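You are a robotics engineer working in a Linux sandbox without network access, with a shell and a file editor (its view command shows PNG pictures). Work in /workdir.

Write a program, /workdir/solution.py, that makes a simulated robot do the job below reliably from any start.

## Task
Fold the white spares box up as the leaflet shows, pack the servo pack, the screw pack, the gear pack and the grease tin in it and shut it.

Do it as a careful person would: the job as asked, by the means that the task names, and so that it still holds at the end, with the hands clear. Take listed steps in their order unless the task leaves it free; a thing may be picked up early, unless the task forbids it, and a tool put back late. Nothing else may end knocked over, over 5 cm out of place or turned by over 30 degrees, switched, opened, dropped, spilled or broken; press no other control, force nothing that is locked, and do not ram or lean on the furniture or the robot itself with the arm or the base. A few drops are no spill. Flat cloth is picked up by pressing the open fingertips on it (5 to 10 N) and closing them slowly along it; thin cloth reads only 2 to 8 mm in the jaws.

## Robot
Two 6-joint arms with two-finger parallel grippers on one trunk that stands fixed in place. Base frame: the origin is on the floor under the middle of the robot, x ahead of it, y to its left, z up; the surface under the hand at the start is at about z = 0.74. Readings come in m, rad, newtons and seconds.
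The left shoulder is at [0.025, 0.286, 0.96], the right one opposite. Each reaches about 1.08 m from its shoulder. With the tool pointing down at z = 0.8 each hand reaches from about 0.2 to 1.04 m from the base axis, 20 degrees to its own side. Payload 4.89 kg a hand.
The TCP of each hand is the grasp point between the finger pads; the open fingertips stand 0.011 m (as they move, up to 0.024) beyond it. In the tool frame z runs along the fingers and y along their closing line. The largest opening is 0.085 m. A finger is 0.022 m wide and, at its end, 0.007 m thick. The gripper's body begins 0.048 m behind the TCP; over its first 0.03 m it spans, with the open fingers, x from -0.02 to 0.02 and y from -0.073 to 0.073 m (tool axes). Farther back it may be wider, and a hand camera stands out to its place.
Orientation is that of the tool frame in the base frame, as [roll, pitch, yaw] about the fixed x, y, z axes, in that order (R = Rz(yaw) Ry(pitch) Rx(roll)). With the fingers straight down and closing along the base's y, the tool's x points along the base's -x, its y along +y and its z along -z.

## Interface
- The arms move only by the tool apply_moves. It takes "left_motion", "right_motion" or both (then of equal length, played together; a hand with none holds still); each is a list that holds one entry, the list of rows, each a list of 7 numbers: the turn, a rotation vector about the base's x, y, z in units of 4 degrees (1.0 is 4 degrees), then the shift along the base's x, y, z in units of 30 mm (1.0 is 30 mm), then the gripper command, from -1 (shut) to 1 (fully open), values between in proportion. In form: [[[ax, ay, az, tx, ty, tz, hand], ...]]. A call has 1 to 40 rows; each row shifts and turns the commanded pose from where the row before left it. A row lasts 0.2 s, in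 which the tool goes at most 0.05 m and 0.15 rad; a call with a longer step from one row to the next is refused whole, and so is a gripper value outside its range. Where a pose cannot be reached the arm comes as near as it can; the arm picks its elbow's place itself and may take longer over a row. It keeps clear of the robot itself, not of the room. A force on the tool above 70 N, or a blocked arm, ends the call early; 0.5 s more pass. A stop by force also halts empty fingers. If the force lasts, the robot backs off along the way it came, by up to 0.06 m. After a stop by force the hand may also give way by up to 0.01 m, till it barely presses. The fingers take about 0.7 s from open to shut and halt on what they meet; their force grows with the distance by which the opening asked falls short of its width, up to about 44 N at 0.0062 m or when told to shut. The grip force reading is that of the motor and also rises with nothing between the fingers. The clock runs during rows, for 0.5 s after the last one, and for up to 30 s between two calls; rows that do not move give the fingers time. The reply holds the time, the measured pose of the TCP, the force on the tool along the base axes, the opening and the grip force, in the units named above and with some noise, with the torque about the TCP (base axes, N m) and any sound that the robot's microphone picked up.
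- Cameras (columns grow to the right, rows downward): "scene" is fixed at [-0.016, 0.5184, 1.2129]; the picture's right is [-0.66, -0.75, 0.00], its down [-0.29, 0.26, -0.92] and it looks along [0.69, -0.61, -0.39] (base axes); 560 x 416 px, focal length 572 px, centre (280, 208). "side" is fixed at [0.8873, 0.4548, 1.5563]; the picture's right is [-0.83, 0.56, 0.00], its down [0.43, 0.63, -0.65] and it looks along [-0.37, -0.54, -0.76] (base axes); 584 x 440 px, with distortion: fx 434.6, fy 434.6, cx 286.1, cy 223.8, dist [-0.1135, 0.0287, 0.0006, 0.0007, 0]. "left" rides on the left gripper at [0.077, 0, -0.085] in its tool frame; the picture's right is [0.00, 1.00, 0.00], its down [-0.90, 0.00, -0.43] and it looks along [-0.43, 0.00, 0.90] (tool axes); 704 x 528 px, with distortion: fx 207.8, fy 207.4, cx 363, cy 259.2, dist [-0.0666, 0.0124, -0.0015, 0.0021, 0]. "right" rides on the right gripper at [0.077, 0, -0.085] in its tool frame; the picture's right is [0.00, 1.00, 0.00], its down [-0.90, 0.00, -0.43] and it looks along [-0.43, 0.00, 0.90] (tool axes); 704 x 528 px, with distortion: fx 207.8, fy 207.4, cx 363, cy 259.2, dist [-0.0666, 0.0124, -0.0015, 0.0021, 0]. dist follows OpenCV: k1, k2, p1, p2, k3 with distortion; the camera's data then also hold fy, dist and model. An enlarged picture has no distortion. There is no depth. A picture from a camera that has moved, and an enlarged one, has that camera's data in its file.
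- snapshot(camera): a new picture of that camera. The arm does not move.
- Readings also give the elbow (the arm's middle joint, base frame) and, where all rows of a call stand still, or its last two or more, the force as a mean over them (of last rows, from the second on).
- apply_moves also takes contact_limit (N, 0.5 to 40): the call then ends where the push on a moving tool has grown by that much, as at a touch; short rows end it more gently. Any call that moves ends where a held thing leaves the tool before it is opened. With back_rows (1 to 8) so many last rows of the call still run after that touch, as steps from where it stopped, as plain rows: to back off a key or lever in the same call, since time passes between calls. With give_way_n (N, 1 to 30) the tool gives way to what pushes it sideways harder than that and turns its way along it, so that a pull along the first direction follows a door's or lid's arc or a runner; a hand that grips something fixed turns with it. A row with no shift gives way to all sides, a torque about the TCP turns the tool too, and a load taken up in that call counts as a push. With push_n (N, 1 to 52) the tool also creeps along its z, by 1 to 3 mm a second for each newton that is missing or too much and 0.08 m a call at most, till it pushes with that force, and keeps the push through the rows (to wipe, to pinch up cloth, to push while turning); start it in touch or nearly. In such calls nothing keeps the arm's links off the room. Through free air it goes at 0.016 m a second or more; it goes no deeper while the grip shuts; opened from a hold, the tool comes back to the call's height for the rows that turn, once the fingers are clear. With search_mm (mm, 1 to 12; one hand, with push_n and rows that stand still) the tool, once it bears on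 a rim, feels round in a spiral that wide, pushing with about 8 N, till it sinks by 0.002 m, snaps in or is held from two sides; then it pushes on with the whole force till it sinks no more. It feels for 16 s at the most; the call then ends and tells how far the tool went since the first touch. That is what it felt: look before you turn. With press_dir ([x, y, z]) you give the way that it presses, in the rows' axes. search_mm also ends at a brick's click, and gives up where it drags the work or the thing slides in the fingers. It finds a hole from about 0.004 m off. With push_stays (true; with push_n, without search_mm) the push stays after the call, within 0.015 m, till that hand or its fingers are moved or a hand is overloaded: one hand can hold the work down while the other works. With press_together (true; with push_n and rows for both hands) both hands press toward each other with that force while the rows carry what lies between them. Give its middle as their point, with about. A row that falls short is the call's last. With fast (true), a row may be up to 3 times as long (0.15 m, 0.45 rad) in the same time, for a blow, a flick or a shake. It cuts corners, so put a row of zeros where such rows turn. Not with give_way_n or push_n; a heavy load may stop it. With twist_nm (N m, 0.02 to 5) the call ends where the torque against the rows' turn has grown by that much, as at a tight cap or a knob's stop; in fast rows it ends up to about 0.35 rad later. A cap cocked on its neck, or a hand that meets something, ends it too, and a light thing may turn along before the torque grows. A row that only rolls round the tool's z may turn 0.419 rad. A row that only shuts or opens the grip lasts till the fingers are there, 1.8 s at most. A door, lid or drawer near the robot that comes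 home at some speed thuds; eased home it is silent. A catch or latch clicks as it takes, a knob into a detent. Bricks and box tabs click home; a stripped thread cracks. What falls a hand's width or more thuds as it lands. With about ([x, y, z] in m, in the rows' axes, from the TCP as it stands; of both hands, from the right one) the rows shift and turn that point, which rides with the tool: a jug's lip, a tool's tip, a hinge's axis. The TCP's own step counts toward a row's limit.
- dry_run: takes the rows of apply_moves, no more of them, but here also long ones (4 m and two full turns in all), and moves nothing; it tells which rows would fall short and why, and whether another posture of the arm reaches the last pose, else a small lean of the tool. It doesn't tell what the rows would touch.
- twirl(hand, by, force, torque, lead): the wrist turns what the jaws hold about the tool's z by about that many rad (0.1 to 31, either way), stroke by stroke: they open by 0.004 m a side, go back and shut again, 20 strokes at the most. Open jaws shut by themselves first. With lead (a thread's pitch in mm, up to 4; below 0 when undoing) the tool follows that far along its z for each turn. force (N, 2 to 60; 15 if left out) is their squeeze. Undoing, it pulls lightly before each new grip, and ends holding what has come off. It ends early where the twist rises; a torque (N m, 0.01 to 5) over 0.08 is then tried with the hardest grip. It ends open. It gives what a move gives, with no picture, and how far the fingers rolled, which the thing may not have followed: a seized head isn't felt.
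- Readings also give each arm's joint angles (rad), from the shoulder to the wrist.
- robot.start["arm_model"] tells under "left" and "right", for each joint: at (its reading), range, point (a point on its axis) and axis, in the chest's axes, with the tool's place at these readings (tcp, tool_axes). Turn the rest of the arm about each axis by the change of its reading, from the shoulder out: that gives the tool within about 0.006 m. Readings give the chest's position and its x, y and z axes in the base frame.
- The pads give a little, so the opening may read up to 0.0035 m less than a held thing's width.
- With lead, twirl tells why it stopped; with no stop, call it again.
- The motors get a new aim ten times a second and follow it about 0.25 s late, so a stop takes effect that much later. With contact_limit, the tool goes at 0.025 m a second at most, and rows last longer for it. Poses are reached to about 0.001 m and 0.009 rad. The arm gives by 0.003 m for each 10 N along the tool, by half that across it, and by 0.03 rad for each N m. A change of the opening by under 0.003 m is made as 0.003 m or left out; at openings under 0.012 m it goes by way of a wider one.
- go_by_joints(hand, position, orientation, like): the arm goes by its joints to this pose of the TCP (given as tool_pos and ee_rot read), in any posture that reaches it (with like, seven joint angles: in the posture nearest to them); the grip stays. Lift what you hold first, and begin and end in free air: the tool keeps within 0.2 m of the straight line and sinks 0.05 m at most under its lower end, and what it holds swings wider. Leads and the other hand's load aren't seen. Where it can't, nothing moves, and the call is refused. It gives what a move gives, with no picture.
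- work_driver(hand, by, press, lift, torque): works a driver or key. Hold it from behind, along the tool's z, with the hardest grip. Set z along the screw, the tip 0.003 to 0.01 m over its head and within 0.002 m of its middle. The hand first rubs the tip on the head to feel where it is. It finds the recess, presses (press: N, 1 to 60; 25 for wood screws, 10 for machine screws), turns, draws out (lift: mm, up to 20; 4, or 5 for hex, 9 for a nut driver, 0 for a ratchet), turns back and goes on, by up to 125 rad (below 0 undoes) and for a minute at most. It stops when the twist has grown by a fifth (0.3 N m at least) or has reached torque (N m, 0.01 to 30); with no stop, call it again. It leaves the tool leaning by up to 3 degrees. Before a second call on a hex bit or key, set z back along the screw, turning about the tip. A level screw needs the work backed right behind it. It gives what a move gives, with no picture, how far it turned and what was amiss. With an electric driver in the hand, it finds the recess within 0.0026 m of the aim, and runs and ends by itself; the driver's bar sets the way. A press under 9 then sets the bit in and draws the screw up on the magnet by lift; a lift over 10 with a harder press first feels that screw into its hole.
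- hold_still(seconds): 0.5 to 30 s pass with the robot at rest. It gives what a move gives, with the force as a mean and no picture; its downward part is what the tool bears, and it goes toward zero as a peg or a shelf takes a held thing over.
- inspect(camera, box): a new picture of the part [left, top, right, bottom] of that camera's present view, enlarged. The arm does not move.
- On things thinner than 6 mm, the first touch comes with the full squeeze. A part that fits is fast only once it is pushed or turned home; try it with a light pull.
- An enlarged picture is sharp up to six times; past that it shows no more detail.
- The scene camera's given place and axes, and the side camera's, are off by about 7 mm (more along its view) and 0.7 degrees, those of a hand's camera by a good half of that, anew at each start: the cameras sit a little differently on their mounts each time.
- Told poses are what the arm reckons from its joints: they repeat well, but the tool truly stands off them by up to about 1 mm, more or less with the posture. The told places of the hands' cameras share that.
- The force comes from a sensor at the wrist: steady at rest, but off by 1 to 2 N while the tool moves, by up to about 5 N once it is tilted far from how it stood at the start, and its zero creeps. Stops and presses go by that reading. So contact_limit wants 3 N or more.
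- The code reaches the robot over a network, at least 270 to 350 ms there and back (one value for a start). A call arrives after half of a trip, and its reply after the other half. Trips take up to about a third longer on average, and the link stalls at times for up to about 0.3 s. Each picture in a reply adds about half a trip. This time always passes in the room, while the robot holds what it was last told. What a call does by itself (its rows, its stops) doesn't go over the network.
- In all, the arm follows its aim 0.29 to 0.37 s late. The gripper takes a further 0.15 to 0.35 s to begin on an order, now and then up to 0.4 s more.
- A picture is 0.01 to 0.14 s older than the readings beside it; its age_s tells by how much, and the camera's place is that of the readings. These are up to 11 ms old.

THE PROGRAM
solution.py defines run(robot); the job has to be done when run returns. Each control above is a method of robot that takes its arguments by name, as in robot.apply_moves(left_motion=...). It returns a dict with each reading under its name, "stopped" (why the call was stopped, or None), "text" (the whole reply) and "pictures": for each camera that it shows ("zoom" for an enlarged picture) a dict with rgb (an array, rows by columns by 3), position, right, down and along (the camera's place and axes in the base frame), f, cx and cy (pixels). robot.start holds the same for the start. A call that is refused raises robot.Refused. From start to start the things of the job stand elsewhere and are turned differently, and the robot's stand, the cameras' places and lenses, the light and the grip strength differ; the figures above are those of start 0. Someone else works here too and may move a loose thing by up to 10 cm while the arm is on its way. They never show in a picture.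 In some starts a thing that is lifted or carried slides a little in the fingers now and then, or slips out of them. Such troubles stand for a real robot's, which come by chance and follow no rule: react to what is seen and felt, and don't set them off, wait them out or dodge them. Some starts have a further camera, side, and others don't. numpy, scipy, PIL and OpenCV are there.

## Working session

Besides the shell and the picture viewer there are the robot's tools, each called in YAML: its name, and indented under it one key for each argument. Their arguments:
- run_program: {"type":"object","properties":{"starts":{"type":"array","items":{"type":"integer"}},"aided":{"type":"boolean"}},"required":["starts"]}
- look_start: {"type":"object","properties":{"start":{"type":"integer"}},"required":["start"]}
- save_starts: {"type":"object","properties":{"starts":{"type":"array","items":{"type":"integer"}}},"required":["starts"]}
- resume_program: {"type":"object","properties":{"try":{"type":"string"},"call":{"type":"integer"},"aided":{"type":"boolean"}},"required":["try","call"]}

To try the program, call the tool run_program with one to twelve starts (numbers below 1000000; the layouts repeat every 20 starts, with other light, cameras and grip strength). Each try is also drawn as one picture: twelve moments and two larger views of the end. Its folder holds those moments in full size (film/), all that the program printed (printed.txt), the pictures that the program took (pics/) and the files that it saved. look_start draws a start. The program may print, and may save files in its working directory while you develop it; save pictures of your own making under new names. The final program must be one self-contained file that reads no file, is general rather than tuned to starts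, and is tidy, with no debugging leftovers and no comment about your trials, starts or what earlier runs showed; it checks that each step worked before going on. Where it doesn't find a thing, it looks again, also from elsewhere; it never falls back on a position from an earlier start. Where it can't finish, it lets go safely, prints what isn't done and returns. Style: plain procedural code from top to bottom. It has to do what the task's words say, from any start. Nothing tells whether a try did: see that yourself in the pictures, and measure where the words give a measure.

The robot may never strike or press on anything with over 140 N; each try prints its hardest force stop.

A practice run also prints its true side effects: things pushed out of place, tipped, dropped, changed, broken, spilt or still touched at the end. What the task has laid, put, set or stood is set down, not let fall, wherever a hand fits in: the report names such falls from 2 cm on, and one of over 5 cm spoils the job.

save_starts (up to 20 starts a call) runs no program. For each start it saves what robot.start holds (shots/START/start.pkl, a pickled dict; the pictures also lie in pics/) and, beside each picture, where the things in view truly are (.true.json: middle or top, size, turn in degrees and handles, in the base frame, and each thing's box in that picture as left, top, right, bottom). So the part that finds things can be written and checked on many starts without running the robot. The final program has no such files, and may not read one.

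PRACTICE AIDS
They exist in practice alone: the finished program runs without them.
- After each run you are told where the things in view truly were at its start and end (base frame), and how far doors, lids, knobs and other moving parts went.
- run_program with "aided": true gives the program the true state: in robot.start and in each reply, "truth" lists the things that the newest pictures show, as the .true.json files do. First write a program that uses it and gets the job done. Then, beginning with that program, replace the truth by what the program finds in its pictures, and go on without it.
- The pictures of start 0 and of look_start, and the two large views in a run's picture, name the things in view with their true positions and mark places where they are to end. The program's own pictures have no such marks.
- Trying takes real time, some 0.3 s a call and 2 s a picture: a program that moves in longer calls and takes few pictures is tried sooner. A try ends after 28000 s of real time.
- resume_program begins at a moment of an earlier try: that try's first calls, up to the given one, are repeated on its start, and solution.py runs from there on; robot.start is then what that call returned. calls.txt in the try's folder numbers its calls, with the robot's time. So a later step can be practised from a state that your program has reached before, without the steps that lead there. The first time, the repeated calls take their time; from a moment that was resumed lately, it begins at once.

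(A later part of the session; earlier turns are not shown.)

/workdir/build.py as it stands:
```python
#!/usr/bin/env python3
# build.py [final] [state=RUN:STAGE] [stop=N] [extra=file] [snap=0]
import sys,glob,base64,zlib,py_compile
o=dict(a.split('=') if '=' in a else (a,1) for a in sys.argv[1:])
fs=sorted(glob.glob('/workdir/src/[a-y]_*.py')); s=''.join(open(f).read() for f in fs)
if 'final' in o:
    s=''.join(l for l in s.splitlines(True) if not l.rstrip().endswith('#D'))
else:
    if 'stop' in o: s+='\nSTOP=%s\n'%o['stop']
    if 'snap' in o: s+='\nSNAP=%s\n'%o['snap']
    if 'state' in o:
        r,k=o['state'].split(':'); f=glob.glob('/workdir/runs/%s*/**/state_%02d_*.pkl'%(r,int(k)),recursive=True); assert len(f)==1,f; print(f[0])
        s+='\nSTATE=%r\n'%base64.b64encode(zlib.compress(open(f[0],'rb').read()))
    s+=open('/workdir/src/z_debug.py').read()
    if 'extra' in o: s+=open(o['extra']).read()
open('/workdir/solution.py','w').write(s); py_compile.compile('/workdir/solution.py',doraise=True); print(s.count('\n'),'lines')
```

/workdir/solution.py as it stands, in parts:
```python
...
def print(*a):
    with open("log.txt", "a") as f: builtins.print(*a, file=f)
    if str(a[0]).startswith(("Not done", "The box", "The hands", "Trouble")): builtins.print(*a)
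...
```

```bash
cd /workdir && cat src/a_model.py src/b_arms.py
```

```text
"""Fold the white spares box from its flat blank, pack the four things in it and shut it.

Lengths are in mm and angles in degrees. The box frame has its origin on the table under the
middle of the box's floor, X to the box's right, Y toward its lid and Z up. The table frame is
the robot's base frame raised to the table top.
"""
import re

import cv2
import numpy as np
from scipy.ndimage import map_coordinates
from scipy.optimize import least_squares
from scipy.spatial.transform import Rotation

TABLE_HEIGHT = 740.0
HANDS = ("left", "right")
HAND = {-1: "left", 1: "right"}
SIDE = {"left": -1, "right": 1}
OTHER = {"left": "right", "right": "left"}
UP = np.array([0.0, 0.0, 1.0])

# The things in their order of packing: length, width, height, colour, place in the box.
THINGS = {
    "servo pack": (52, 36, 20, "blue", (-29, -21)),
    "screw pack": (46, 30, 17, "red", (-30, 24)),
    "gear pack": (42, 32, 17, "green", (33, -21)),
    "grease tin": (39, 39, 17, "yellow", (33, 23)),
}


def mirrored(half):
    return half + [(-x, y) for x, y in reversed(half)]


# The blank's panels: parent, a point of the crease, the way from the crease outward, outline.
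# The floor's fold is the angle by which the whole box is tipped back about its rear crease.
PANELS = {
    "floor": ("table", (0, 61.5), -90, mirrored([(81.5, -61.5), (81.5, 61.5)])),
    "front wall": ("floor", (0, -61.5), -90, mirrored([(82.8, -113), (82.8, -61.5)])),
    "wall top": ("front wall", (0, -113), -90, mirrored([(78.7, -119), (78.7, -113)])),
    "inner wall": ("wall top", (0, -119), -90, mirrored(
        [(27, -167.7), (29, -170.7), (61, -170.7), (63, -167.7), (75.9, -167.7), (78.8, -119)])),
    "back wall": ("floor", (0, 61.5), 90, mirrored([(81.5, 61.5), (81.5, 113)])),
    "lid": ("back wall", (0, 113), 90, mirrored([(78.2, 113), (78.2, 226.5)])),
    "flap": ("lid", (0, 226.5), 90, mirrored([(72.6, 226.5), (60.9, 268.8)])),
}
for s in (-1, 1):
    PANELS["side", s] = ("floor", (81.5 * s, 0), 90 - 90 * s, [
        (s * x, y) for x, y in ((81.5, -58.8), (132.8, -58.8), (132.8, 58.8), (81.5, 58.8))])
    PANELS["wing", s] = ("lid", (77 * s, 0), 90 - 90 * s, [
        (s * x, y) for x, y in ((77, 119.5), (86, 121), (95, 127.7), (104, 137.7), (112, 150.7),
                                (120.3, 166.3), (120.3, 202.8), (77, 219.8))])
    for e in (-1, 1):
        PANELS["ear", s, e] = (("side", s), (0, 58.8 * e), 90 * e, [
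            (s * x, e * y) for x, y in ((84.5, 58.8), (130.8, 58.8), (130.8, 97.5), (120.7, 117.5), (84.5, 117.5))])

# What the program knows at the moment.
S = {}


class Failed(Exception):
    """A step that could not be done."""


class Upset(Failed):
    """A step that was broken off by something unforeseen, and may be begun again."""


def cs(angle):
    return np.cos(np.radians(angle)), np.sin(np.radians(angle))


def level(azimuth):
    return np.array([*cs(azimuth), 0.0])


def unit(v):
    return np.asarray(v, float) / np.linalg.norm(v)


def wrap(angle):
    return (angle + 180) % 360 - 180


def turn(axis, angle):
    return Rotation.from_rotvec(np.radians(angle) * np.asarray(axis, float)).as_matrix()


def to_table(points, place=None):
    x, y, yaw = S["box"] if place is None else place
    return np.asarray(points, float) @ turn(UP, yaw).T + [x, y, 0]


def to_box(points, place=None):
    x, y, yaw = S["box"] if place is None else place
    return (np.asarray(points, float) - [x, y, 0]) @ turn(UP, yaw)


def panel_frames(place, folds):
    """For each panel, the turn and shift that take it from the flat blank to the table frame."""
    frames = {"table": (turn(UP, place[2]), np.array([place[0], place[1], 0.0]))}
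    for name, (parent, crease, outward, _) in PANELS.items():
        R, t = frames[parent]
        fold, pivot = turn(level(outward - 90), folds[name]), np.array([*crease, 1.5])
        frames[name] = (R @ fold, t + R @ (pivot - fold @ pivot))
    del frames["table"]
    return frames


def card_faces(place, folds):
    """The card as polygons in the table frame: both faces of each panel and its cut edges."""
    faces = []
    for name, (R, t) in panel_frames(place, folds).items():
        low, high = (np.array([(x, y, z) for x, y in PANELS[name][3]]) @ R.T + t for z in (0, 3))
        faces += [low, high] + [np.array([low[i - 1], low[i], high[i], high[i - 1]]) for i in range(len(low))]
    return faces


# ---------------------------------------------------------------- arms
# A pose is the TCP's place and axes in the table frame and the opening asked of the jaws.

def measured(hand):
    reading = S["reading"]
    return (np.array(reading[hand + "_tool_pos"]) * 1000 - TABLE_HEIGHT * UP,
            Rotation.from_euler("xyz", reading[hand + "_ee_rot"]).as_matrix())


def opening(hand):
    return S["reading"][hand + "_finger_gap"] * 1000


def force(hand):
    return np.array(S["reading"][hand + "_force"])


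def settle(*hands):
    """Count the next moves from where the hands are measured to be."""
    for hand in hands:
        S["aim"][hand] = (*measured(hand), S["aim"][hand][2])


def tool(camera, lean=0.0, toward=None):
    """Fingers down, the camera toward an azimuth; the wrist leans that way or toward another."""
    upright = np.column_stack([level(camera), np.cross(-UP, level(camera)), -UP])
    return turn(level((camera if toward is None else toward) + 90), lean) @ upright


def tool_along(up, camera):
    """The wrist in the direction up from the fingertips, the camera toward an azimuth."""
    z = -unit(up)
    x = unit(level(camera) - z * (level(camera) @ z))
    return np.column_stack([x, np.cross(z, x), z])


def finger_length(gap):
    """How far the fingertips stand beyond the TCP at this opening."""
    return np.sqrt(57.5 ** 2 - (gap / 2 - 5.7) ** 2) - 33


def tip(point, axes, gap=0.0, edge=(0, 0), ask=None, frame=None):
    """The pose that puts the fingertips' middle, or a point beside it (edge), at a point of the box."""
    frame = S["box"] if frame is None else frame
    R = turn(UP, frame[2]) @ axes
    return to_table(point, frame) - R @ [*edge, finger_length(gap)], R, gap if ask is None else ask


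def touching(point, normal, axes):
    """The pose in which the shut fingertips just touch a face at a point."""
    x, y, _ = abs(axes.T @ normal)
    return tip(point + normal * (11 * x + 7 * y), axes)


def shifted(pose, by):
    return pose[0] + by, pose[1], pose[2]


def raised(pose, by):
    return shifted(pose, by * UP)


def asking(pose, gap):
    return pose[0], pose[1], gap


def viewing(x, y, height, camera=180):
    """The pose in which a hand's camera stands at that height over a point of the table."""
    return np.array([x, y, height]) - tool(camera) @ [77, 0, -85], tool(camera), 0.0


def posture(hand, pose):
    """How much farther the arm could stretch in this pose, and the turn of its last joint."""
    s = -SIDE[hand]
    x, _, z = pose[1].T
    wrist = pose[0] - 242 * z - [60, 420 * s, 960 - TABLE_HEIGHT]
    pan = np.degrees(np.arctan2(wrist[1], wrist[0]) + s * np.arcsin(134 / max(134, np.hypot(*wrist[:2]))))
    link = unit(np.cross(z, level(pan + 90)))
    joint = wrist - 100 * link
    return 817 - np.hypot(joint @ level(pan), joint[2]), np.degrees(np.arctan2(np.cross(-link, x) @ z, -link @ x))


def ease(hand, poses):
    """The least margin to the arm's limits over these poses; below 0 one is out of reach."""
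    return min(min(stretch - 12, 2 * (165 - abs(roll))) for stretch, roll in (posture(hand, p) for p in poses))


def steps_through(paths, step):
    """Each hand's poses, row by row, through the given ones."""
    rows = {hand: [] for hand in paths}
    now = {hand: S["aim"][hand] for hand in paths}
    for i in range(max(len(path) for path in paths.values())):
        new = {hand: path[min(i, len(path) - 1)] for hand, path in paths.items()}
        shift = {hand: new[hand][0] - now[hand][0] for hand in paths}
        spin = {hand: np.degrees(Rotation.from_matrix(new[hand][1] @ now[hand][1].T).as_rotvec()) for hand in paths}
        count = max(1, *(int(np.ceil(max(np.linalg.norm(shift[h]) / step, np.linalg.norm(spin[h]) / 7))) for h in paths))
        for hand in paths:
            rows[hand] += [(now[hand][0] + shift[hand] * k / count, turn(spin[hand], k / count) @ now[hand][1], new[hand][2])
                           for k in range(1, count + 1)]
        now = new
    return rows


def play(rows, **options):
    """One call of apply_moves; returns why it stopped, if it did."""
    motions = {}
    for hand, poses in rows.items():
        motions[hand + "_motion"] = [[
            [*(np.degrees(Rotation.from_matrix(b[1] @ a[1].T).as_rotvec()) / 4).tolist(), *((b[0] - a[0]) / 30).tolist(),
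             float(np.clip(b[2] / 42.5 - 1, -1, 1))] for a, b in zip([S["aim"][hand]] + poses, poses)]]
    S["reading"] = reply = S["robot"].apply_moves(**motions, **options)
    dbg_reply(reply)  #D
    for hand, poses in rows.items():
        S["aim"][hand] = poses[-1]
    S["clicks"] += sum(line.count("click") for line in reply["text"].split("\n") if line.startswith("heard"))
    if reply["stopped"] or "out of reach" in reply["text"]:
        settle(*HANDS)
        return reply["stopped"] or "a pose is out of reach"
    return None


def move(paths, step=40.0, carrying=False, **options):
    """Take the hands through their poses together. Returns False if a touch, or the loss of what
    is carried, ended the move early."""
    rows = steps_through({hand: path if isinstance(path, list) else [path] for hand, path in paths.items()}, step)
    while any(rows.values()):
        stop = play({hand: poses[:40] for hand, poses in rows.items()}, **options)
        done = 40
        if stop and "held thing" in stop and not carrying:
            done = int(re.search(r"row (\d+)", stop).group(1)) - 1
            for hand in rows:
                S["aim"][hand] = asking(S["aim"][hand], rows[hand][done][2])
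        elif stop and ("held thing" in stop or "contact_limit" in options):
            return False
        elif stop:
            raise Upset(stop)
        rows = {hand: poses[done:] for hand, poses in rows.items()}
        if stop:
            rows = steps_through(rows, step)
    return True


def spin_between(hand, start, goal):
    """The turn about the vertical from one pose to another, the way round that the wrist allows."""
    roll = posture(hand, goal)[1] - posture(hand, start)[1]
    change = goal[1] @ start[1].T
    return wrap(np.degrees(np.arctan2(change[1, 0] - change[0, 1], change[0, 0] + change[1, 1])) + roll) - roll


def travel(goals, clear=None):
    """Go through free air: up to a clear height, over to the goals and down to them."""
    height = (S["clear"] if clear is None else clear) + finger_length(0)
    paths = {}
    for hand, goal in goals.items():
        start, over = (raised(pose, max(0.0, height - pose[0][2])) for pose in (S["aim"][hand], goal))
        if ease(hand, [over]) < 0 and over[0][2] > goal[0][2]:
            over = shifted(over, -level(0) * (over[0][2] - goal[0][2]))
        spin = spin_between(hand, start, over)
        halfway = Rotation.from_matrix([turn(UP, spin / 2) @ start[1], turn(UP, -spin / 2) @ over[1]]).mean().as_matrix()
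        paths[hand] = [start, ((start[0] + over[0]) / 2, halfway, goal[2]), over, goal]
    move(paths)
    settle(*goals)


def lower(hand, pose):
    """Come down, feeling, to a pose that should be free."""
    if not move({hand: pose}, step=10, contact_limit=12):
        raise Upset("something is in the way of the %s hand" % hand)


def bear(hand, pose, depth):
    """From a pose just over the card, press straight down with about 2 N for each mm of depth."""
    before = force(hand)
    outward = unit((pose[0] - [60, -420 * SIDE[hand], 0]) * [1, 1, 0])
    down = shifted(pose, -depth * (0.22 * outward + UP))
    move({hand: [pose, down]}, step=4)
    move({hand: shifted(down, (force(hand) - before) * [0.18, 0.18, 0])})
    S["bearing"][hand] = pose
    dbg("bear", force(hand) - before)  #D
    return (force(hand) - before)[2]


def unbear(*hands, height=3, step=4):
    """Ease off the hands that press, the way they came."""
    paths = {hand: raised(S["bearing"].pop(hand), height) for hand in hands if hand in S["bearing"]}
    if paths:
        move(paths, step=step)
```

```bash
cd /workdir && cat src/c_vision.py
```

```text
# ---------------------------------------------------------------- pictures

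CELL = 3.0
GRID = np.stack(np.meshgrid(np.arange(150, 1150, CELL), np.arange(-600, 700, CELL), [0.0], indexing="ij"), -1)[:, :, 0]


def prepare(camera, picture):
    """A picture without lens distortion, with a map that is +1 on white card and -1 on the table."""
    K = np.array([[picture["f"], 0, picture["cx"]], [0, picture.get("fy", picture["f"]), picture["cy"]], [0, 0, 1]])
    rgb = np.asarray(picture["rgb"], np.float32)[:, :, :3]
    if picture.get("dist") is not None:
        rgb = cv2.undistort(rgb, K, np.array(picture["dist"], float))
    soft = cv2.GaussianBlur(rgb, (0, 0), 1.0) + 4
    white = np.median(soft[soft.min(2) >= np.percentile(soft.min(2), 92)], axis=0)
    red, _, blue = (soft / white).transpose(2, 0, 1)
    warm, bright = np.clip((np.log(red / blue) - 0.12) / 0.18, 0, 1), np.clip((blue - 0.3) / 0.2, 0, 1)
    return {"camera": camera, "K": K, "rgb": (rgb + 4) / white,
            "card": ((1 - warm) * bright - warm * np.clip((red - 0.15) / 0.1, 0, 1)).astype(np.float32),
            "position": np.array(picture["position"]) * 1000 - TABLE_HEIGHT * UP,
            "axes": np.array([picture["right"], picture["down"], picture["along"]], float)}


def take(*cameras):
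    return [prepare(camera, S["robot"].snapshot(camera=camera)["pictures"][camera]) for camera in cameras]


def project(picture, points, mount=None):
    """Pixels of table-frame points. The mount holds the camera's shift, turn and edge blur."""
    mount = S["mounts"][picture["camera"]] if mount is None else mount
    seen = ((points - picture["position"]) @ picture["axes"].T - mount[:3]) @ turn(mount[3:6], 1)
    return (seen / np.maximum(seen[..., 2:], 10.0) @ picture["K"].T)[..., :2]


def project_all(picture, polygons):
    return np.split(project(picture, np.concatenate(polygons)), np.cumsum([len(p) for p in polygons])[:-1])


def sample(image, pixels):
    pixels = pixels.astype(np.float32)
    return cv2.remap(image.astype(np.float32), pixels[..., 0], pixels[..., 1], cv2.INTER_LINEAR)


def filled(polygons, shape):
    mask = np.zeros(shape, np.uint8)
    for polygon in polygons:
        cv2.fillPoly(mask, [np.round(np.clip(polygon, -9000, 9000) * 16).astype(np.int32)], 1, shift=4)
    return mask


def cells(points):
    """Column and row of table-frame points in the maps of the table."""
    return (np.asarray(points)[..., :2] - GRID[0, 0, :2])[..., ::-1] / CELL


# ---------------------------------------------------------------- finding the box

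def search_box(pictures, yaws, radius):
    """Coarse place of the box: its outline is laid over the table at each turn."""
    maps = [sample(p["card"], project(p, GRID)) for p in pictures]
    x, y, _ = S["box"]
    best = (-np.inf, None)
    for yaw in yaws:
        score = 0
        for picture, seen in zip(pictures, maps):
            eye = picture["position"]
            shadows = [eye + (f - eye) * eye[2] / np.maximum(eye[2] - f[:, 2:], 30) for f in card_faces((x, y, yaw), S["folds"])]
            mask = filled([(f[:, 1::-1] - [y, x]) / CELL + 110 for f in shadows], (221, 221)).astype(np.float32)
            rim = cv2.blur(mask, (3, 3)) - cv2.blur(mask, (15, 15))
            score = score + cv2.filter2D(seen, -1, rim + 0.05 * mask, borderType=cv2.BORDER_CONSTANT)
        score[np.hypot(GRID[..., 0] - x, GRID[..., 1] - y) > radius] = -np.inf
        if score.max() > best[0]:
            best = (score.max(), (*GRID.reshape(-1, 3)[score.argmax(), :2], yaw))
    S["box"] = np.array(best[1])


def over_table(picture):
    """The pixels that look toward the table top, where white can only be card."""
    rows, columns = np.indices(picture["card"].shape)
    rays = np.dstack([columns, rows, np.ones_like(rows)]) @ np.linalg.inv(picture["K"]).T @ picture["axes"]
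    return room(picture["position"] - rays * picture["position"][2] / np.minimum(rays[..., 2:], -0.01)).min(2) > 8


def search_fold(pictures, name, low, high):
    """Coarse angle of a fold: the one at which the box covers most card and least table."""
    angles = np.arange(low, high + 1, 5.0)
    scores = -0.3 * abs(angles - S["folds"][name])
    for picture in pictures:
        evidence = np.minimum(picture["card"], over_table(picture))
        for i, angle in enumerate(angles):
            faces = card_faces(S["box"], {**S["folds"], name: angle})
            scores[i] += (evidence * filled(project_all(picture, faces), evidence.shape)).sum()
    S["folds"][name] = angles[scores.argmax()]


def rim_points():
    """Points along the card's cut edges, each with its panel and the edge's direction."""
    names, points, directions = [], [], []
    for name, (_, _, _, outline) in PANELS.items():
        corners = np.array([(x, y, 0.0) for x, y in outline])
        for a, b in zip(corners, np.roll(corners, -1, axis=0)):
            length = np.linalg.norm(b - a)
            for d in np.arange(3, length - 2.9, 3.0):
                for z in (0, 3):
                    names.append(list(PANELS).index(name))
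                    points.append(a + unit(b - a) * d + z * UP)
                    directions.append(unit(b - a))
    return np.array(names), np.array(points), np.array(directions)


RIM_PANEL, RIM_POINT, RIM_DIRECTION = rim_points()


def rim(place, folds, along=0.0):
    R, t = (np.array(part)[RIM_PANEL] for part in zip(*panel_frames(place, folds).values()))
    return np.einsum("nij,nj->ni", R, RIM_POINT + along * RIM_DIRECTION) + t


def card_edges(picture, span):
    """Where the card's outline against the table lies, within span pixels of where it is expected."""
    height, width = picture["card"].shape
    pixels = project(picture, rim(S["box"], S["folds"]))
    normals = (project(picture, rim(S["box"], S["folds"], 1.0)) - pixels)[:, ::-1] * [1, -1]
    normals /= np.linalg.norm(normals, axis=1, keepdims=True) + 1e-9
    mask = filled([4 * f for f in project_all(picture, card_faces(S["box"], S["folds"]))], (4 * height, 4 * width))

    def covered(distance):
        return map_coordinates(mask, 4 * (pixels + distance * normals).T[::-1], order=0, cval=1) > 0

    normals[covered(0.4)] *= -1
    index = np.flatnonzero(~covered(0.4) & ~covered(3) & ~covered(5) & covered(-2.5))
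    if len(index) == 0:
        return index, pixels[index], normals[index], 0
    steps = np.arange(-span - 4, span + 4.1, 0.5)
    lines = sample(picture["rgb"], pixels[index, None] + steps[:, None] * normals[index, None]) + 0.01
    inner, outer = cv2.blur(lines, (3, 1))[:, 3:-13], cv2.blur(lines, (3, 1))[:, 13:-3]
    fall = cv2.GaussianBlur(lines[:, 7:-9, 2] - lines[:, 9:-7, 2], (5, 1), 1.0)
    warmth_in, warmth_out = (np.log(c[..., 0] / c[..., 2]) for c in (inner, outer))
    likely = (warmth_in < 0.22) & (warmth_out - warmth_in > 0.15) & (outer[..., 0] > 0.15) & (inner[..., 2] > 1.25 * outer[..., 2])
    peak = (fall >= np.roll(fall, 1, 1)) & (fall > np.roll(fall, -1, 1)) & (fall > 0.04) & likely
    peak[:, [0, -1]] = False
    k = np.where(peak, fall / (1 + (steps[8:-8] / span) ** 2), 0).argmax(1)
    found = np.flatnonzero(peak.any(1))
    a, b, c = (fall[found, k[found] + i] for i in (-1, 0, 1))
    offset = steps[8:-8][k[found]] + 0.25 * (a - c) / (a - 2 * b + c)
    return index[found], pixels[index[found]] + offset[:, None] * normals[index[found]], normals[index[found]], len(index)


def fit_box(pictures, free=(), calibrate=False):
    """Refine the box's place, the free folds and, if asked, the cameras' mounts on the card's edges.

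    Returns the share of the outline that is seen where it should be."""
    cameras = sorted({p["camera"] for p in pictures}) if calibrate else []
    first = np.r_[S["box"], [S["folds"][name] for name in free], *(S["mounts"][c] for c in cameras)]
    doubt = np.r_[30, 30, 10, [25] * len(free), [5, 5, 8, 0.5, 0.5, 0.5, 0.3] * len(cameras)]

    def unpack(x):
        mounts = dict(zip(cameras, x[3 + len(free):].reshape(-1, 7)))
        return x[:3], {**S["folds"], **dict(zip(free, x[3:]))}, {**S["mounts"], **mounts}

    def misses(x):
        place, folds, mounts = unpack(x)
        points = rim(place, folds)
        return np.concatenate([((project(p, points[index], mounts[p["camera"]]) - pixels) * normals).sum(1) + mounts[p["camera"]][6]
                               for p, (index, pixels, normals, _) in zip(pictures, edges)])

    x = first
    for span in (14, 9, 6, 3, 2):
        edges = [card_edges(p, span) for p in pictures]
        x = least_squares(lambda v: np.r_[misses(v), (v - first) / doubt], x, loss="cauchy", f_scale=span / 5, max_nfev=12, x_scale=doubt).x
        S["box"], S["folds"], S["mounts"] = unpack(x)
    S["miss"] = misses(x); S["edges"] = edges  #D
    return np.sum(abs(misses(x)) < 1) / max(1, sum(e[3] for e in edges))


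# ---------------------------------------------------------------- finding the table and the things

def outline(place):
    """The flat blank's panels, laid on the table at that place."""
    return [to_table([(x, y, 0) for x, y in panel[3]], place) for panel in PANELS.values()]


def distance_from(polygons):
    """Map of the table with each cell's distance from the nearest polygon."""
    return cv2.distanceTransform(1 - filled([cells(p) for p in polygons], GRID.shape[:2]), cv2.DIST_L2, 5) * CELL


def find_table(pictures):
    """The free rectangle of table top around the blank, as each side's outward normal and offset."""
    away = distance_from(outline(S["box"]))
    votes = 0
    for picture in pictures:
        pixels = project(picture, GRID)
        colour = np.log(sample(cv2.GaussianBlur(picture["rgb"], (0, 0), 1.5), pixels) + 0.005)
        brown = np.median(colour[(away > 15) & (away < 60) & (sample(picture["card"], pixels) < -0.5)], axis=0)
        red, green, blue = (colour - brown).transpose(2, 0, 1)
        like = (abs(red - green) < 0.09) & (abs(green - blue) < 0.16) & (green > -0.9) & (green < -0.5 * brown[1])
        votes = votes + np.where(like, 1.0, -1.0 * (green > -0.7))
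    votes = np.where(away < 6, 0.2, np.sign(votes))[::2, ::2].ravel()
    middle = to_table([0, 49, 0])
    best = (-np.inf, None)
    for yaw in range(-45, 45):
        normals = np.array([level(yaw + 90 * k) for k in range(4)])
        reach = (GRID[::2, ::2].reshape(-1, 3) - middle) @ normals.T
        limits = np.full(4, 150.0)
        for k in list(range(4)) * 3:
            band = (reach[:, k] >= 0) & (reach[:, k - 1] < limits[k - 1]) & (reach[:, k - 3] < limits[k - 3])
            limits[k] = 3 + 3 * np.cumsum(np.bincount((reach[band, k] / 3).astype(int), votes[band])).argmax()
        score = votes[(reach < limits).all(1)].sum()
        if score > best[0]:
            best = (score, (normals, limits + normals @ middle))
    S["table"] = best[1]


def room(points):
    """How far points lie inside each side of the table."""
    normals, offsets = S["table"]
    return offsets - np.asarray(points)[..., :2] @ normals[:, :2].T


def colourful(rgb, colour):
    """0 to 1: how clearly the pixels have that colour."""
    red, green, blue = np.log(rgb + 0.02).transpose(2, 0, 1)
    excess = {"red": red - np.maximum(green, blue) - 0.5, "yellow": np.minimum(red, green) - blue - 0.55,
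              "green": green - np.maximum(red, blue) - 0.06, "blue": blue - np.maximum(red, green) - 0.1}[colour]
    return np.clip(excess / 0.2, 0, 1) * (rgb.max(2) > 0.15)


def thing_outline(name, place, margin=0.0):
    a, b = THINGS[name][0] / 2 + margin, THINGS[name][1] / 2 + margin
    corners = [a * level(t) for t in range(0, 360, 15)] if a == b else [(a, b, 0), (-a, b, 0), (-a, -b, 0), (a, -b, 0)]
    return to_table(corners, place)


def match_thing(name, pictures, centre, radius, floor):
    """Best place for a thing's silhouette within radius of centre, and how well it fits there.

    A centre with a turn is where the thing is expected: that turn is preferred a little, and
    there the silhouette counts even if glare hides the colour."""
    length, width, height, colour, _ = THINGS[name]
    cell = 1.0 if radius < 50 else 3.0
    half = int(66 / cell)
    steps = np.arange(-radius - 50, radius + 50, cell)
    grid = np.stack(np.meshgrid(centre[0] + steps, centre[1] + steps, [floor + height], indexing="ij"), -1)[:, :, 0]
    seen, coloured = [], 0
    for picture in pictures:
        pixels = project(picture, grid)
        own, card = colourful(sample(picture["rgb"], pixels), colour), sample(picture["card"], pixels)
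        # Print and glare look white: away from the box, white counts as part of the thing.
        box = cv2.dilate(filled(project_all(picture, card_faces(S["box"], S["folds"])), picture["card"].shape), np.ones((9, 9)))
        seen.append(np.max([own, 0.4 * np.clip(card + 0.6, 0, 1), 0.85 * card * (1 - sample(box, pixels))], 0).astype(np.float32))
        coloured = np.maximum(coloured, own)
    coloured = cv2.blur(coloured.astype(np.float32), (int((width + 16) / cell),) * 2)
    off = np.hypot(steps[:, None], steps)
    allowed = ((coloured > 0.08) | (len(centre) > 2) & (off < 12)) & (room(grid).min(2) > 0) & (off <= radius)
    best = (0.0, None)
    for yaw in np.arange(0, 180, 2 * cell) if length > width else [0]:
        score = 0
        for picture, image in zip(pictures, seen):
            eye = picture["position"] - [centre[0], centre[1], floor]
            masks = []
            for margin in (0, 6):
                top = thing_outline(name, (0, 0, yaw), margin)
                hull = cv2.convexHull(np.r_[top, top + (eye - top) * height / eye[2]][:, 1::-1].astype(np.float32))[:, 0]
                fine = filled([(hull / cell + half) * 4 + 1.5], (8 * half + 4,) * 2).astype(np.float32)
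                masks.append(cv2.resize(fine, (2 * half + 1,) * 2, interpolation=cv2.INTER_AREA))
            inside, around = masks[0], masks[1] - masks[0]
            score = score + cv2.filter2D(image, -1, inside / inside.sum() - around / around.sum()) / len(pictures)
        score[~allowed] = 0
        if len(centre) > 2 and length > width:
            score *= 1 - 0.15 * cs(yaw - centre[2])[1] ** 2
        if score.max() > best[0]:
            best = (score.max(), np.array([*grid.reshape(-1, 3)[score.argmax(), :2], yaw]))
    return best


def find_thing(name, pictures, centre, radius, floor=0.0):
    """Place of a thing within radius of centre, or None if it is not seen there."""
    score, place = match_thing(name, pictures, centre, radius, floor)
    if place is not None:
        score, place = match_thing(name, pictures, place, 24, floor)
    S["score"] = score  #D
    return place if score > 0.25 else None
```

```bash
cd /workdir && cat src/e_things.py; cat chk.py; cat sub.py
```

```text
# ---------------------------------------------------------------- moving the things

def block(x0, x1, y0, y1, frame):
    return to_table([(x0, y0, 0), (x1, y0, 0), (x1, y1, 0), (x0, y1, 0)], frame)


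def hull(polygons):
    return cv2.convexHull(np.concatenate(polygons)[:, :2].astype(np.float32))[:, 0].astype(float)


def apart(a, others):
    """The gap between a convex polygon and the nearest of some others; below 0 they overlap."""
    gaps = [np.inf]
    for b in others:
        sides = np.concatenate([p[:, :2] - np.roll(p[:, :2], 1, axis=0) for p in (a, b)])
        normals = sides[:, ::-1] * [1, -1] / np.linalg.norm(sides, axis=1, keepdims=True)
        p, q = a[:, :2] @ normals.T, b[:, :2] @ normals.T
        gaps.append(max((p.min(0) - q.max(0)).max(), (q.min(0) - p.max(0)).max()))
    return min(gaps)


def other_things(name):
    return [thing_outline(other, place) for other, place in S["things"].items() if other != name]


def walls():
    """The standing walls as seen from above, widened by the room that a finger's joint takes."""
    if S["folds"]["front wall"] < 45:
        return [block(66 * s, 125 * s, -118, 118, S["box"]) for s in (-1, 1) if S["folds"]["side", s] > 20]
    return [block(*limits, S["box"]) for limits in ((-97, -68, -70, 230), (68, 97, -70, 230), (-85, 85, -72, -48), (-85, 85, 50, 230))]


def raised_lid():
    """What stands higher than the walls, as seen from above."""
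    points = np.concatenate(card_faces(S["box"], S["folds"]))
    high = points[points[:, 2] > 62]
    return [hull([high])] if len(high) else []


# A grasp is the hand, the azimuth of its camera in the thing's own frame, and its lean.

def span(name, grasp):
    return THINGS[name][0 if grasp[1] % 180 else 1]


def grasp_pose(name, grasp, place, height, spare):
    """The pose with the fingertips at that height and the jaws that much wider than the thing."""
    return tip((0, 0, height + 0.2 * grasp[2]), tool(grasp[1], grasp[2]), span(name, grasp) + max(0, spare),
               ask=span(name, grasp) + spare, frame=place)


def hand_outline(grasp, place):
    """The gripper's body and its camera as seen from above."""
    return block(-25, 105, -76, 76, (place[0], place[1], place[2] + grasp[1]))


def grasp_fits(name, grasp, place, spare):
    """Whether the arm reaches the thing there, with room for the jaws, the hand and its camera."""
    half = (span(name, grasp) + spare) / 2 + 9
    jaws = block(-12, 12, -half, half, (place[0], place[1], place[2] + grasp[1]))
    return (apart(jaws, other_things(name)) > 3 and apart(jaws, walls()) > 0 and apart(hand_outline(grasp, place), raised_lid()) > 0
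            and far_room(to_table(100 * level(grasp[1]), place)) > -10
            and ease(grasp[0], [grasp_pose(name, grasp, place, z, spare) for z in (7, 100)]) > 0)


def choose_grasp(name, lengthwise):
    """The easiest grasp for a thing where it lies, and how much wider than it the jaws may open."""
    length, width = THINGS[name][:2]
    place = S["things"][name]
    hands = sorted(HANDS, key=lambda hand: SIDE[hand] * (place[1] - S["work"][1]))
    for lean in (0,) if lengthwise else (0, 20, 35):
        for spare in (22, 10):
            for hand in hands:
                if length == width:
                    options = [((place[0], place[1], 90 + t), 90) for t in (0, 30, -30, 60, -60, 90, -90)]
                else:
                    options = [(place, camera) for camera in ((90, -90) if lengthwise else (90, -90, 0, 180))]
                    options.sort(key=lambda option: abs(wrap(place[2] + option[1] - 180)))
                for frame, camera in options:
                    if grasp_fits(name, (hand, camera, lean), frame, spare):
                        S["things"][name] = np.array(frame)
                        return (hand, camera, lean), spare
    return None, None


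def pick(name, lengthwise):
    """Look at the thing from just above and take it. Returns the grasp, or None if there is none."""
    just_found = False
    for _ in range(7):
        grasp, spare = choose_grasp(name, lengthwise)
        if grasp is None:
            return None
        hand, planned = grasp[0], S["things"][name]
        floor = floor_under(planned)
        make_way(OTHER[hand], planned)
        travel({hand: grasp_pose(name, grasp, planned, 100, spare)})
        place = find_thing(name, take(hand), planned, 120, floor)
        dbg_thing(name, place, grasp, spare)  #D
        just_found = place is None and not just_found
        if just_found:
            find_things([name], overview())
            continue
        place = planned if place is None else place
        twist = (place[2] - planned[2] + 90) % 180 - 90 if THINGS[name][0] > THINGS[name][1] else 0
        S["things"][name] = place = np.array([place[0], place[1], planned[2] + twist])
        if np.hypot(*(place - planned)[:2]) > 12 or abs(twist) > 20 or not grasp_fits(name, grasp, place, spare - 4):
            continue
        move({hand: grasp_pose(name, grasp, place, floor + (60 if floor else 35), spare)})
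        if move({hand: grasp_pose(name, grasp, place, floor + 7, spare)}, step=5, contact_limit=10):
            move({hand: [grasp_pose(name, grasp, place, floor + 7, -9)] * 4})
            dbg("  gripped", opening(hand))  #D
            if abs(opening(hand) - span(name, grasp)) < 4.5:
                return grasp
            move({hand: [grasp_pose(name, grasp, place, floor + 7, spare)] * 3})
    raise Failed("the %s could not be picked up" % name)


def route(name, grasp, start, goal):
    """The poses that carry a thing low over the table, round the raised lid and over the walls."""
    ways = [[place[:2]] for place in (start, goal)]
    if apart(hull([block(-110, 110, -110, 110, (*place[:2], 0)) for place in (start, goal)]), raised_lid()) < 0:
        for way in ways:
            x, y, _ = to_box([*way[0], 0])
            lane = max(abs(x), 200) * (np.sign(x) if abs(x) > 100 else SIDE[grasp[0]])
            if y > 55:
                way += [to_table((lane, y, 0))[:2], to_table((lane, 0, 0))[:2]]
    corners = np.array(ways[0] + ways[1][::-1])
    along = np.r_[0, np.cumsum(np.linalg.norm(np.diff(corners, axis=0), axis=1) + 1)]
    spin = spin_between(grasp[0], *(grasp_pose(name, grasp, place, 36, -9) for place in (start, goal)))
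    poses = []
    for k in np.linspace(0, 1, 3 + int(along[-1] / 22)):
        place = (*(np.interp(k * along[-1], along, c) for c in corners.T), start[2] + k * spin)
        height = np.interp(min(apart(thing_outline(name, place), walls()), 99), [35, 70], [73, 36])
        poses.append(grasp_pose(name, grasp, place, height, -9))
    return poses


def carry(name, grasp, place):
    """Carry the held thing to a place and set it down, or else back. Tells whether it lies there now."""
    hand, origin = grasp[0], S["things"][name]
    S["carrying"] = hand
    make_way(OTHER[hand], origin, place)
    for start, goal in ((origin, place), (place, origin)):
        held = move({hand: route(name, grasp, start, goal)}, step=25, carrying=True) and opening(hand) > span(name, grasp) - 5
        if not held:
            break
        settle(hand)
        down = grasp_pose(name, grasp, goal, floor_under(goal) + 7, -9)
        move({hand: down}, step=5, carrying=True, contact_limit=8)
        held = opening(hand) > span(name, grasp) - 5
        if not held or S["aim"][hand][0][2] - down[0][2] < 13:
            break
    S["carrying"] = None
    if not held:
        print("Trouble: the %s has slipped from the fingers." % name)
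    dbg("  carried", name, goal, held, opening(hand))  #D
    parted = asking(S["aim"][hand], span(name, grasp) + 7)
    move({hand: [parted] * 3 + [raised(parted, 115 - parted[0][2])]})
    found = find_thing(name, take(hand), goal, 24, floor_under(goal)) if held else None
    dbg_thing(name, found)  #D
    if found is None:
        find_things([name], overview())
    else:
        S["things"][name] = found
    return held and goal is place and np.hypot(*(S["things"][name] - place)[:2]) < 25


def make_way(hand, *places):
    """Keep a hand high on its own side while the other one works at the box or at these places."""
    s = -SIDE[hand]
    goal = viewing(420, s * (360 + max(s * place[1] for place in (S["work"], *places))), 340)
    if np.linalg.norm(goal[0] - S["aim"][hand][0]) > 40:
        unbear(hand)
        travel({hand: goal})


def set_aside(name, zones):
    """Put a thing down at the nearest free spot outside the zones."""
    for _ in range(3):
        grasp = pick(name, lengthwise=False)
        if grasp is None:
            raise Failed("the %s cannot be reached" % name)
        here = S["things"][name]
        spots = [np.array([x, y, 180.0 - grasp[1]]) for x in range(280, 900, 10) for y in range(-450, 500, 10)]
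        spots.sort(key=lambda spot: np.hypot(*(spot - here)[:2]))
        for spot in spots:
            shape = thing_outline(name, spot)
            if (room(shape).min() > 20 and far_room(spot) > 60 and apart(shape, zones) > 18 and apart(shape, other_things(name)) > 28
                    and grasp_fits(name, grasp, spot, 10) and any(grasp_fits(name, (grasp[0], c, 0), spot, 26) for c in (90, -90))):
                break
        else:
            raise Failed("there is no free spot for the " + name)
        if carry(name, grasp, spot):
            return
    raise Failed("the %s could not be set aside" % name)


def clear_zones(zones, margin):
    """Set aside every thing that lies in the zones or within a margin of them."""
    for done in range(8):
        names = [name for name, place in S["things"].items() if apart(thing_outline(name, place), zones) < margin]
        if not names:
            return look() if done else None
        names.sort(key=lambda name: choose_grasp(name, False)[0] is None)
        set_aside(names[0], zones)
    raise Failed("the things could not be cleared out of the way")


def work_zones(place):
    """What the blank, and the fingers at its edges, take up at a place."""
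    return [hull(outline(place)), block(-174, 174, -16, 16, place), block(-162, 162, 167, 199, place),
            block(-135, 135, -135, 135, place), block(-90, 90, -205, 280, place), block(14, 46, 270, 310, place)]


def in_box(name):
    corners = to_box(thing_outline(name, S["things"][name]))
    return abs(corners[:, 0]).max() < 70 and -43 < corners[:, 1].min() and corners[:, 1].max() < 52


def place_in_box(name, grasp):
    """The thing's own place in the box, or the nearest one that is free."""
    _, width, _, _, own = THINGS[name]
    spots = [(own[0] + i, own[1] + k) for i in range(-80, 81, 2) for k in range(-60, 61, 2)]
    for x, y in sorted(spots, key=lambda spot: np.hypot(spot[0] - own[0], spot[1] - own[1])):
        place = np.array([*to_table((x, y, 0))[:2], S["box"][2] - 90 - grasp[1]])
        if (abs(x) < 50 and -41 < y - width / 2 and y + width / 2 < 47
                and apart(thing_outline(name, place), other_things(name)) > 3 and grasp_fits(name, grasp, place, 4)):
            return place
    return None


def pack(name):
    """Set a thing down in the box, clear of where the lid's wings and flap come."""
    for _ in range(6):
        grasp = pick(name, lengthwise=True)
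        if grasp is None and in_box(name):
            return
        if grasp is None:
            set_aside(name, work_zones(S["box"]))
            continue
        place = place_in_box(name, grasp)
        placed = carry(name, grasp, S["things"][name] if place is None else place)
        if place is None:
            raise Failed("there is no room in the box for the " + name)
        lies = S["things"][name]
        look()
        S["things"][name] = lies
        if placed and in_box(name):
            return
    raise Failed("the %s is not in the box" % name)
import sys,glob,json,numpy as np
from PIL import Image,ImageDraw
runs=sorted(sum((glob.glob('runs/%s_start*'%r) for r in sys.argv[1:]),[]))
tiles=[]
for r in runs:
    L=sorted(glob.glob(r+'/pics/*_left.png'),key=lambda f:int(f.split('/')[-1].split('_')[0]))
    R=sorted(glob.glob(r+'/pics/*_right.png'),key=lambda f:int(f.split('/')[-1].split('_')[0]))
    a=Image.open(L[-3]).crop((70,20,370,280)).resize((180,156)); b=Image.open(R[-1]).crop((350,20,650,280)).resize((180,156))
    t=Image.new('RGB',(360,156)); t.paste(a,(0,0)); t.paste(b,(180,0)); ImageDraw.Draw(t).text((3,143),r.split('start')[1],fill=(255,255,0)); tiles.append(t)
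m=Image.new('RGB',(4*360,156*((len(tiles)+3)//4)))
for i,t in enumerate(tiles): m.paste(t,((i%4)*360,(i//4)*156))
m.save('m.png')
def sub(p, pairs):
    p='/workdir/src/'+p; s=open(p).read()
    for a,b in pairs:
        if isinstance(a,tuple):
            i=s.index(a[0]); j=s.index(a[1],i) if a[1] else len(s); s=s[:i]+b+s[j:]
        else:
            assert s.count(a)==1,(p,a,s.count(a)); s=s.replace(a,b)
    open(p,'w').write(s)
```

```bash
cd /workdir && ./build.py final && grep -n "dbg\|#D\|STATE" solution.py; python3 - <<'E'
import ast,collections
src=open('/workdir/solution.py').read(); t=ast.parse(src)
names=collections.Counter(n.id for n in ast.walk(t) if isinstance(n,ast.Name) and isinstance(n.ctx,ast.Load))
for f in t.body:
    if isinstance(f,ast.FunctionDef):
        if names[f.name]==0: print('unused fn',f.name)
        st={n.id for n in ast.walk(f) if isinstance(n,ast.Name) and isinstance(n.ctx,ast.Store)}|{a.arg for a in f.args.args}
        ld={n.id for n in ast.walk(f) if isinstance(n,ast.Name) and isinstance(n.ctx,ast.Load)}
        if st-ld-{'_'}: print(f.name,st-ld-{'_'})
print(max(len(l) for l in src.splitlines()))
E
cp solution.py final_v2.py
```

```text
1601 lines
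unused fn run
143
```

run_program:
  starts: [120,121,122,123,124,125,126,127,128,129]

```text
start 120: the program ran to its end; ended at 918 s after 322 calls; force stops 0; side effects: none; picture: runs/068_start120/film.png
truly, at the start (base frame, m): white spares box middle [0.602, -0.045, 0.741], turned -77.0 degrees; servo pack middle [0.571, 0.236, 0.75], turned 169.0 degrees; white spares box inside top [0.603, -0.045, 0.743], turned -77.0 degrees; screw pack middle [0.513, -0.336, 0.748], turned -43.0 degrees; gear pack middle [0.662, 0.19, 0.748], turned -58.0 degrees; grease tin middle [0.788, -0.201, 0.748], turned -176.0 degrees; white spares box left side middle [0.577, 0.059, 0.741], turned to -0.0 degrees (shut 90.0, open 0.0); white spares box left back ear middle [0.661, 0.079, 0.741], turned to 0.0 degrees (shut 90.0, open 0.0); white spares box left front ear middle [0.492, 0.038, 0.741], turned to -0.0 degrees (shut 90.0, open 0.0); white spares box left lid wing middle [0.747, 0.088, 0.741], turned to 0.0 degrees (shut 90.0, open 0.0); white spares box back wall middle [0.687, -0.025, 0.741], turned to -0.0 degrees (shut 90.0, open 0.0); turntable middle [0.67, -0.515, 0.766], turned -90.0 degrees; white spares box lid middle [0.766, -0.006, 0.741], turned to -0.0 degrees (shut 90.0, open 0.0); white spares box front wall middle [0.517, -0.066, 0.741], turned to -0.0 degrees (shut 90.0, open 0.0); ring bearing middle [0.55, -0.485, 0.745], turned -90.0 degrees; white spares box wall top middle [0.489, -0.072, 0.741], turned to -0.0 degrees (shut 90.0, open 0.0)
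truly, at the end (base frame, m): white spares box middle [0.523, 0.047, 0.741], turned -87.0 degrees; servo pack middle [0.499, 0.078, 0.753], turned 93.0 degrees; white spares box inside top [0.525, 0.047, 0.743], turned -87.0 degrees; screw pack middle [0.545, 0.078, 0.751], turned -87.0 degrees; gear pack middle [0.502, 0.013, 0.751], turned -86.0 degrees; grease tin middle [0.547, 0.014, 0.751], turned -173.0 degrees; white spares box left back ear middle [0.579, 0.103, 0.767], turned to 89.4 degrees (shut 90.0, open 0.0); white spares box right back ear middle [0.584, -0.004, 0.767], turned to 89.4 degrees (shut 90.0, open 0.0); white spares box right lid wing middle [0.531, -0.03, 0.774], turned to 88.6 degrees (shut 90.0, open 0.0); white spares box left lid wing middle [0.524, 0.124, 0.774], turned to 88.6 degrees (shut 90.0, open 0.0); white spares box right side middle [0.527, -0.035, 0.767], turned to 89.2 degrees (shut 90.0, open 0.0); white spares box left side middle [0.52, 0.128, 0.767], turned to 89.3 degrees (shut 90.0, open 0.0); white spares box lid middle [0.53, 0.047, 0.793], turned to 92.1 degrees (shut 90.0, open 0.0); white spares box back wall middle [0.586, 0.05, 0.767], turned to 87.5 degrees (shut 90.0, open 0.0); white spares box right front ear middle [0.467, -0.008, 0.767], turned to 89.6 degrees (shut 90.0, open 0.0); white spares box left front ear middle [0.463, 0.097, 0.767], turned to 89.6 degrees (shut 90.0, open 0.0)
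truly, parts that move: white spares box left side turns from 90 (shut) to 0 (open) degrees: -0 at the start, -0 to 152.2 on the way, 89.3 at the end; white spares box left back ear turns from 90 (shut) to 0 (open) degrees: 0 at the start, -44 to 152.6 on the way, 89.4 at the end; white spares box left front ear turns from 90 (shut) to 0 (open) degrees: -0 at the start, -43.6 to 152.1 on the way, 89.6 at the end; white spares box left lid wing turns from 90 (shut) to 0 (open) degrees: 0 at the start, 0 to 118.1 on the way, 88.6 at the end; white spares box back wall turns from 90 (shut) to 0 (open) degrees: -0 at the start, -0.5 to 90.5 on the way, 87.5 at the end; white spares box lid turns from 90 (shut) to 0 (open) degrees: -0 at the start, -0.1 to 92.1 on the way, 92.1 at the end; white spares box front wall turns from 90 (shut) to 0 (open) degrees: -0 at the start, -0 to 90.4 on the way, 89.4 at the end; white spares box wall top turns from 90 (shut) to 0 (open) degrees: -0 at the start, -0.7 to 89.8 on the way, 89.4 at the end
The box is folded, packed and shut.

start 121: the program ran to its end; ended at 977 s after 354 calls; force stops 0; side effects: none; picture: runs/068_start121/film.png
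truly, at the start (base frame, m): white spares box middle [0.705, 0.225, 0.741], turned 162.0 degrees; servo pack middle [0.541, 0.298, 0.75], turned -171.0 degrees; white spares box inside top [0.705, 0.223, 0.743], turned 162.0 degrees; screw pack middle [0.453, -0.213, 0.748], turned -62.0 degrees; gear pack middle [0.473, 0.199, 0.748], turned 27.0 degrees; grease tin middle [0.539, -0.136, 0.748], turned -41.0 degrees; white spares box lid flap middle [0.628, -0.009, 0.741], turned to 0.0 degrees (shut 90.0, open 0.0); white spares box right front ear middle [0.631, 0.342, 0.741], turned to -0.0 degrees (shut 90.0, open 0.0); white spares box lid middle [0.652, 0.064, 0.741], turned to -0.0 degrees (shut 90.0, open 0.0); white spares box right side middle [0.604, 0.259, 0.741], turned to -0.0 degrees (shut 90.0, open 0.0); white spares box right lid wing middle [0.561, 0.092, 0.741], turned to 0.0 degrees (shut 90.0, open 0.0); white spares box left lid wing middle [0.742, 0.031, 0.741], turned to 0.0 degrees (shut 90.0, open 0.0); white spares box right back ear middle [0.577, 0.176, 0.741], turned to 0.0 degrees (shut 90.0, open 0.0); white spares box back wall middle [0.678, 0.142, 0.741], turned to -0.0 degrees (shut 90.0, open 0.0); white spares box front wall middle [0.733, 0.308, 0.741], turned to -0.0 degrees (shut 90.0, open 0.0); white spares box wall top middle [0.742, 0.335, 0.741], turned to -0.0 degrees (shut 90.0, open 0.0)
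truly, at the end (base frame, m): white spares box middle [0.527, 0.043, 0.741], turned -93.0 degrees; servo pack middle [0.508, 0.076, 0.753], turned 87.0 degrees; white spares box inside top [0.529, 0.043, 0.743], turned -93.0 degrees; screw pack middle [0.553, 0.073, 0.751], turned -94.0 degrees; gear pack middle [0.504, 0.012, 0.751], turned 87.0 degrees; grease tin middle [0.549, 0.009, 0.751], turned -45.0 degrees; white spares box right back ear middle [0.582, -0.013, 0.767], turned to 89.5 degrees (shut 90.0, open 0.0); white spares box left back ear middle [0.588, 0.093, 0.767], turned to 89.5 degrees (shut 90.0, open 0.0); white spares box left lid wing middle [0.535, 0.12, 0.774], turned to 88.4 degrees (shut 90.0, open 0.0); white spares box right lid wing middle [0.527, -0.034, 0.774], turned to 88.4 degrees (shut 90.0, open 0.0); white spares box left side middle [0.531, 0.125, 0.767], turned to 89.2 degrees (shut 90.0, open 0.0); white spares box right side middle [0.522, -0.039, 0.767], turned to 89.2 degrees (shut 90.0, open 0.0); white spares box back wall middle [0.59, 0.04, 0.767], turned to 87.5 degrees (shut 90.0, open 0.0); white spares box lid middle [0.534, 0.043, 0.793], turned to 92.1 degrees (shut 90.0, open 0.0); white spares box left front ear middle [0.472, 0.099, 0.767], turned to 89.6 degrees (shut 90.0, open 0.0); white spares box right front ear middle [0.466, -0.006, 0.767], turned to 89.6 degrees (shut 90.0, open 0.0)
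truly, parts that move: white spares box lid flap turns from 90 (shut) to 0 (open) degrees: 0 at the start, 0 to 104.3 on the way, 87.6 at the end; white spares box right front ear turns from 90 (shut) to 0 (open) degrees: -0 at the start, -39.4 to 150.8 on the way, 89.6 at the end; white spares box lid turns from 90 (shut) to 0 (open) degrees: -0 at the start, -0.1 to 92.1 on the way, 92.1 at the end; white spares box right side turns from 90 (shut) to 0 (open) degrees: -0 at the start, -0 to 151.2 on the way, 89.2 at the end; white spares box right lid wing turns from 90 (shut) to 0 (open) degrees: 0 at the start, 0 to 120.4 on the way, 88.4 at the end; white spares box left lid wing turns from 90 (shut) to 0 (open) degrees: 0 at the start, 0 to 118.6 on the way, 88.4 at the end; white spares box right back ear turns from 90 (shut) to 0 (open) degrees: 0 at the start, -39.8 to 149.7 on the way, 89.5 at the end; white spares box back wall turns from 90 (shut) to 0 (open) degrees: -0 at the start, -0.7 to 90.5 on the way, 87.5 at the end
The box is folded, packed and shut.

start 122: the program ran to its end; ended at 902 s after 322 calls; force stops 0; side effects: none; picture: runs/068_start122/film.png
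truly, at the start (base frame, m): white spares box middle [0.547, 0.099, 0.741], turned -55.0 degrees; servo pack middle [0.691, 0.345, 0.75], turned 39.0 degrees; white spares box inside top [0.549, 0.1, 0.743], turned -55.0 degrees; screw pack middle [0.48, -0.17, 0.748], turned 67.0 degrees; gear pack middle [0.419, 0.258, 0.748], turned -31.0 degrees; grease tin middle [0.656, -0.195, 0.748], turned 96.0 degrees; white spares box left lid wing middle [0.633, 0.277, 0.741], turned to 0.0 degrees (shut 90.0, open 0.0); white spares box left back ear middle [0.557, 0.237, 0.741], turned to 0.0 degrees (shut 90.0, open 0.0); white spares box lid middle [0.686, 0.197, 0.741], turned to -0.0 degrees (shut 90.0, open 0.0); white spares box lid flap middle [0.749, 0.242, 0.741], turned to 0.0 degrees (shut 90.0, open 0.0); white spares box back wall middle [0.619, 0.15, 0.741], turned to -0.0 degrees (shut 90.0, open 0.0); white spares box left side middle [0.486, 0.187, 0.741], turned to -0.0 degrees (shut 90.0, open 0.0); white spares box right front ear middle [0.538, -0.038, 0.741], turned to -0.0 degrees (shut 90.0, open 0.0); white spares box right lid wing middle [0.743, 0.121, 0.741], turned to 0.0 degrees (shut 90.0, open 0.0); white spares box right side middle [0.609, 0.012, 0.741], turned to -0.0 degrees (shut 90.0, open 0.0); white spares box left front ear middle [0.414, 0.136, 0.741], turned to -0.0 degrees (shut 90.0, open 0.0)
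truly, at the end (base frame, m): white spares box middle [0.519, 0.051, 0.741], turned -88.0 degrees; servo pack middle [0.497, 0.083, 0.753], turned 93.0 degrees; white spares box inside top [0.521, 0.051, 0.743], turned -88.0 degrees; screw pack middle [0.543, 0.081, 0.751], turned 93.0 degrees; gear pack middle [0.499, 0.017, 0.751], turned -88.0 degrees; grease tin middle [0.542, 0.018, 0.751], turned 100.0 degrees; white spares box left back ear middle [0.576, 0.106, 0.767], turned to 89.4 degrees (shut 90.0, open 0.0); white spares box right back ear middle [0.579, -0.001, 0.767], turned to 89.4 degrees (shut 90.0, open 0.0); white spares box right lid wing middle [0.526, -0.026, 0.774], turned to 88.8 degrees (shut 90.0, open 0.0); white spares box left lid wing middle [0.521, 0.128, 0.774], turned to 88.8 degrees (shut 90.0, open 0.0); white spares box right side middle [0.522, -0.031, 0.767], turned to 89.3 degrees (shut 90.0, open 0.0); white spares box left side middle [0.517, 0.133, 0.767], turned to 89.5 degrees (shut 90.0, open 0.0); white spares box lid middle [0.527, 0.051, 0.793], turned to 92.4 degrees (shut 90.0, open 0.0); white spares box back wall middle [0.582, 0.053, 0.767], turned to 87.5 degrees (shut 90.0, open 0.0); white spares box right front ear middle [0.463, -0.003, 0.767], turned to 89.6 degrees (shut 90.0, open 0.0); white spares box left front ear middle [0.459, 0.102, 0.767], turned to 89.6 degrees (shut 90.0, open 0.0)
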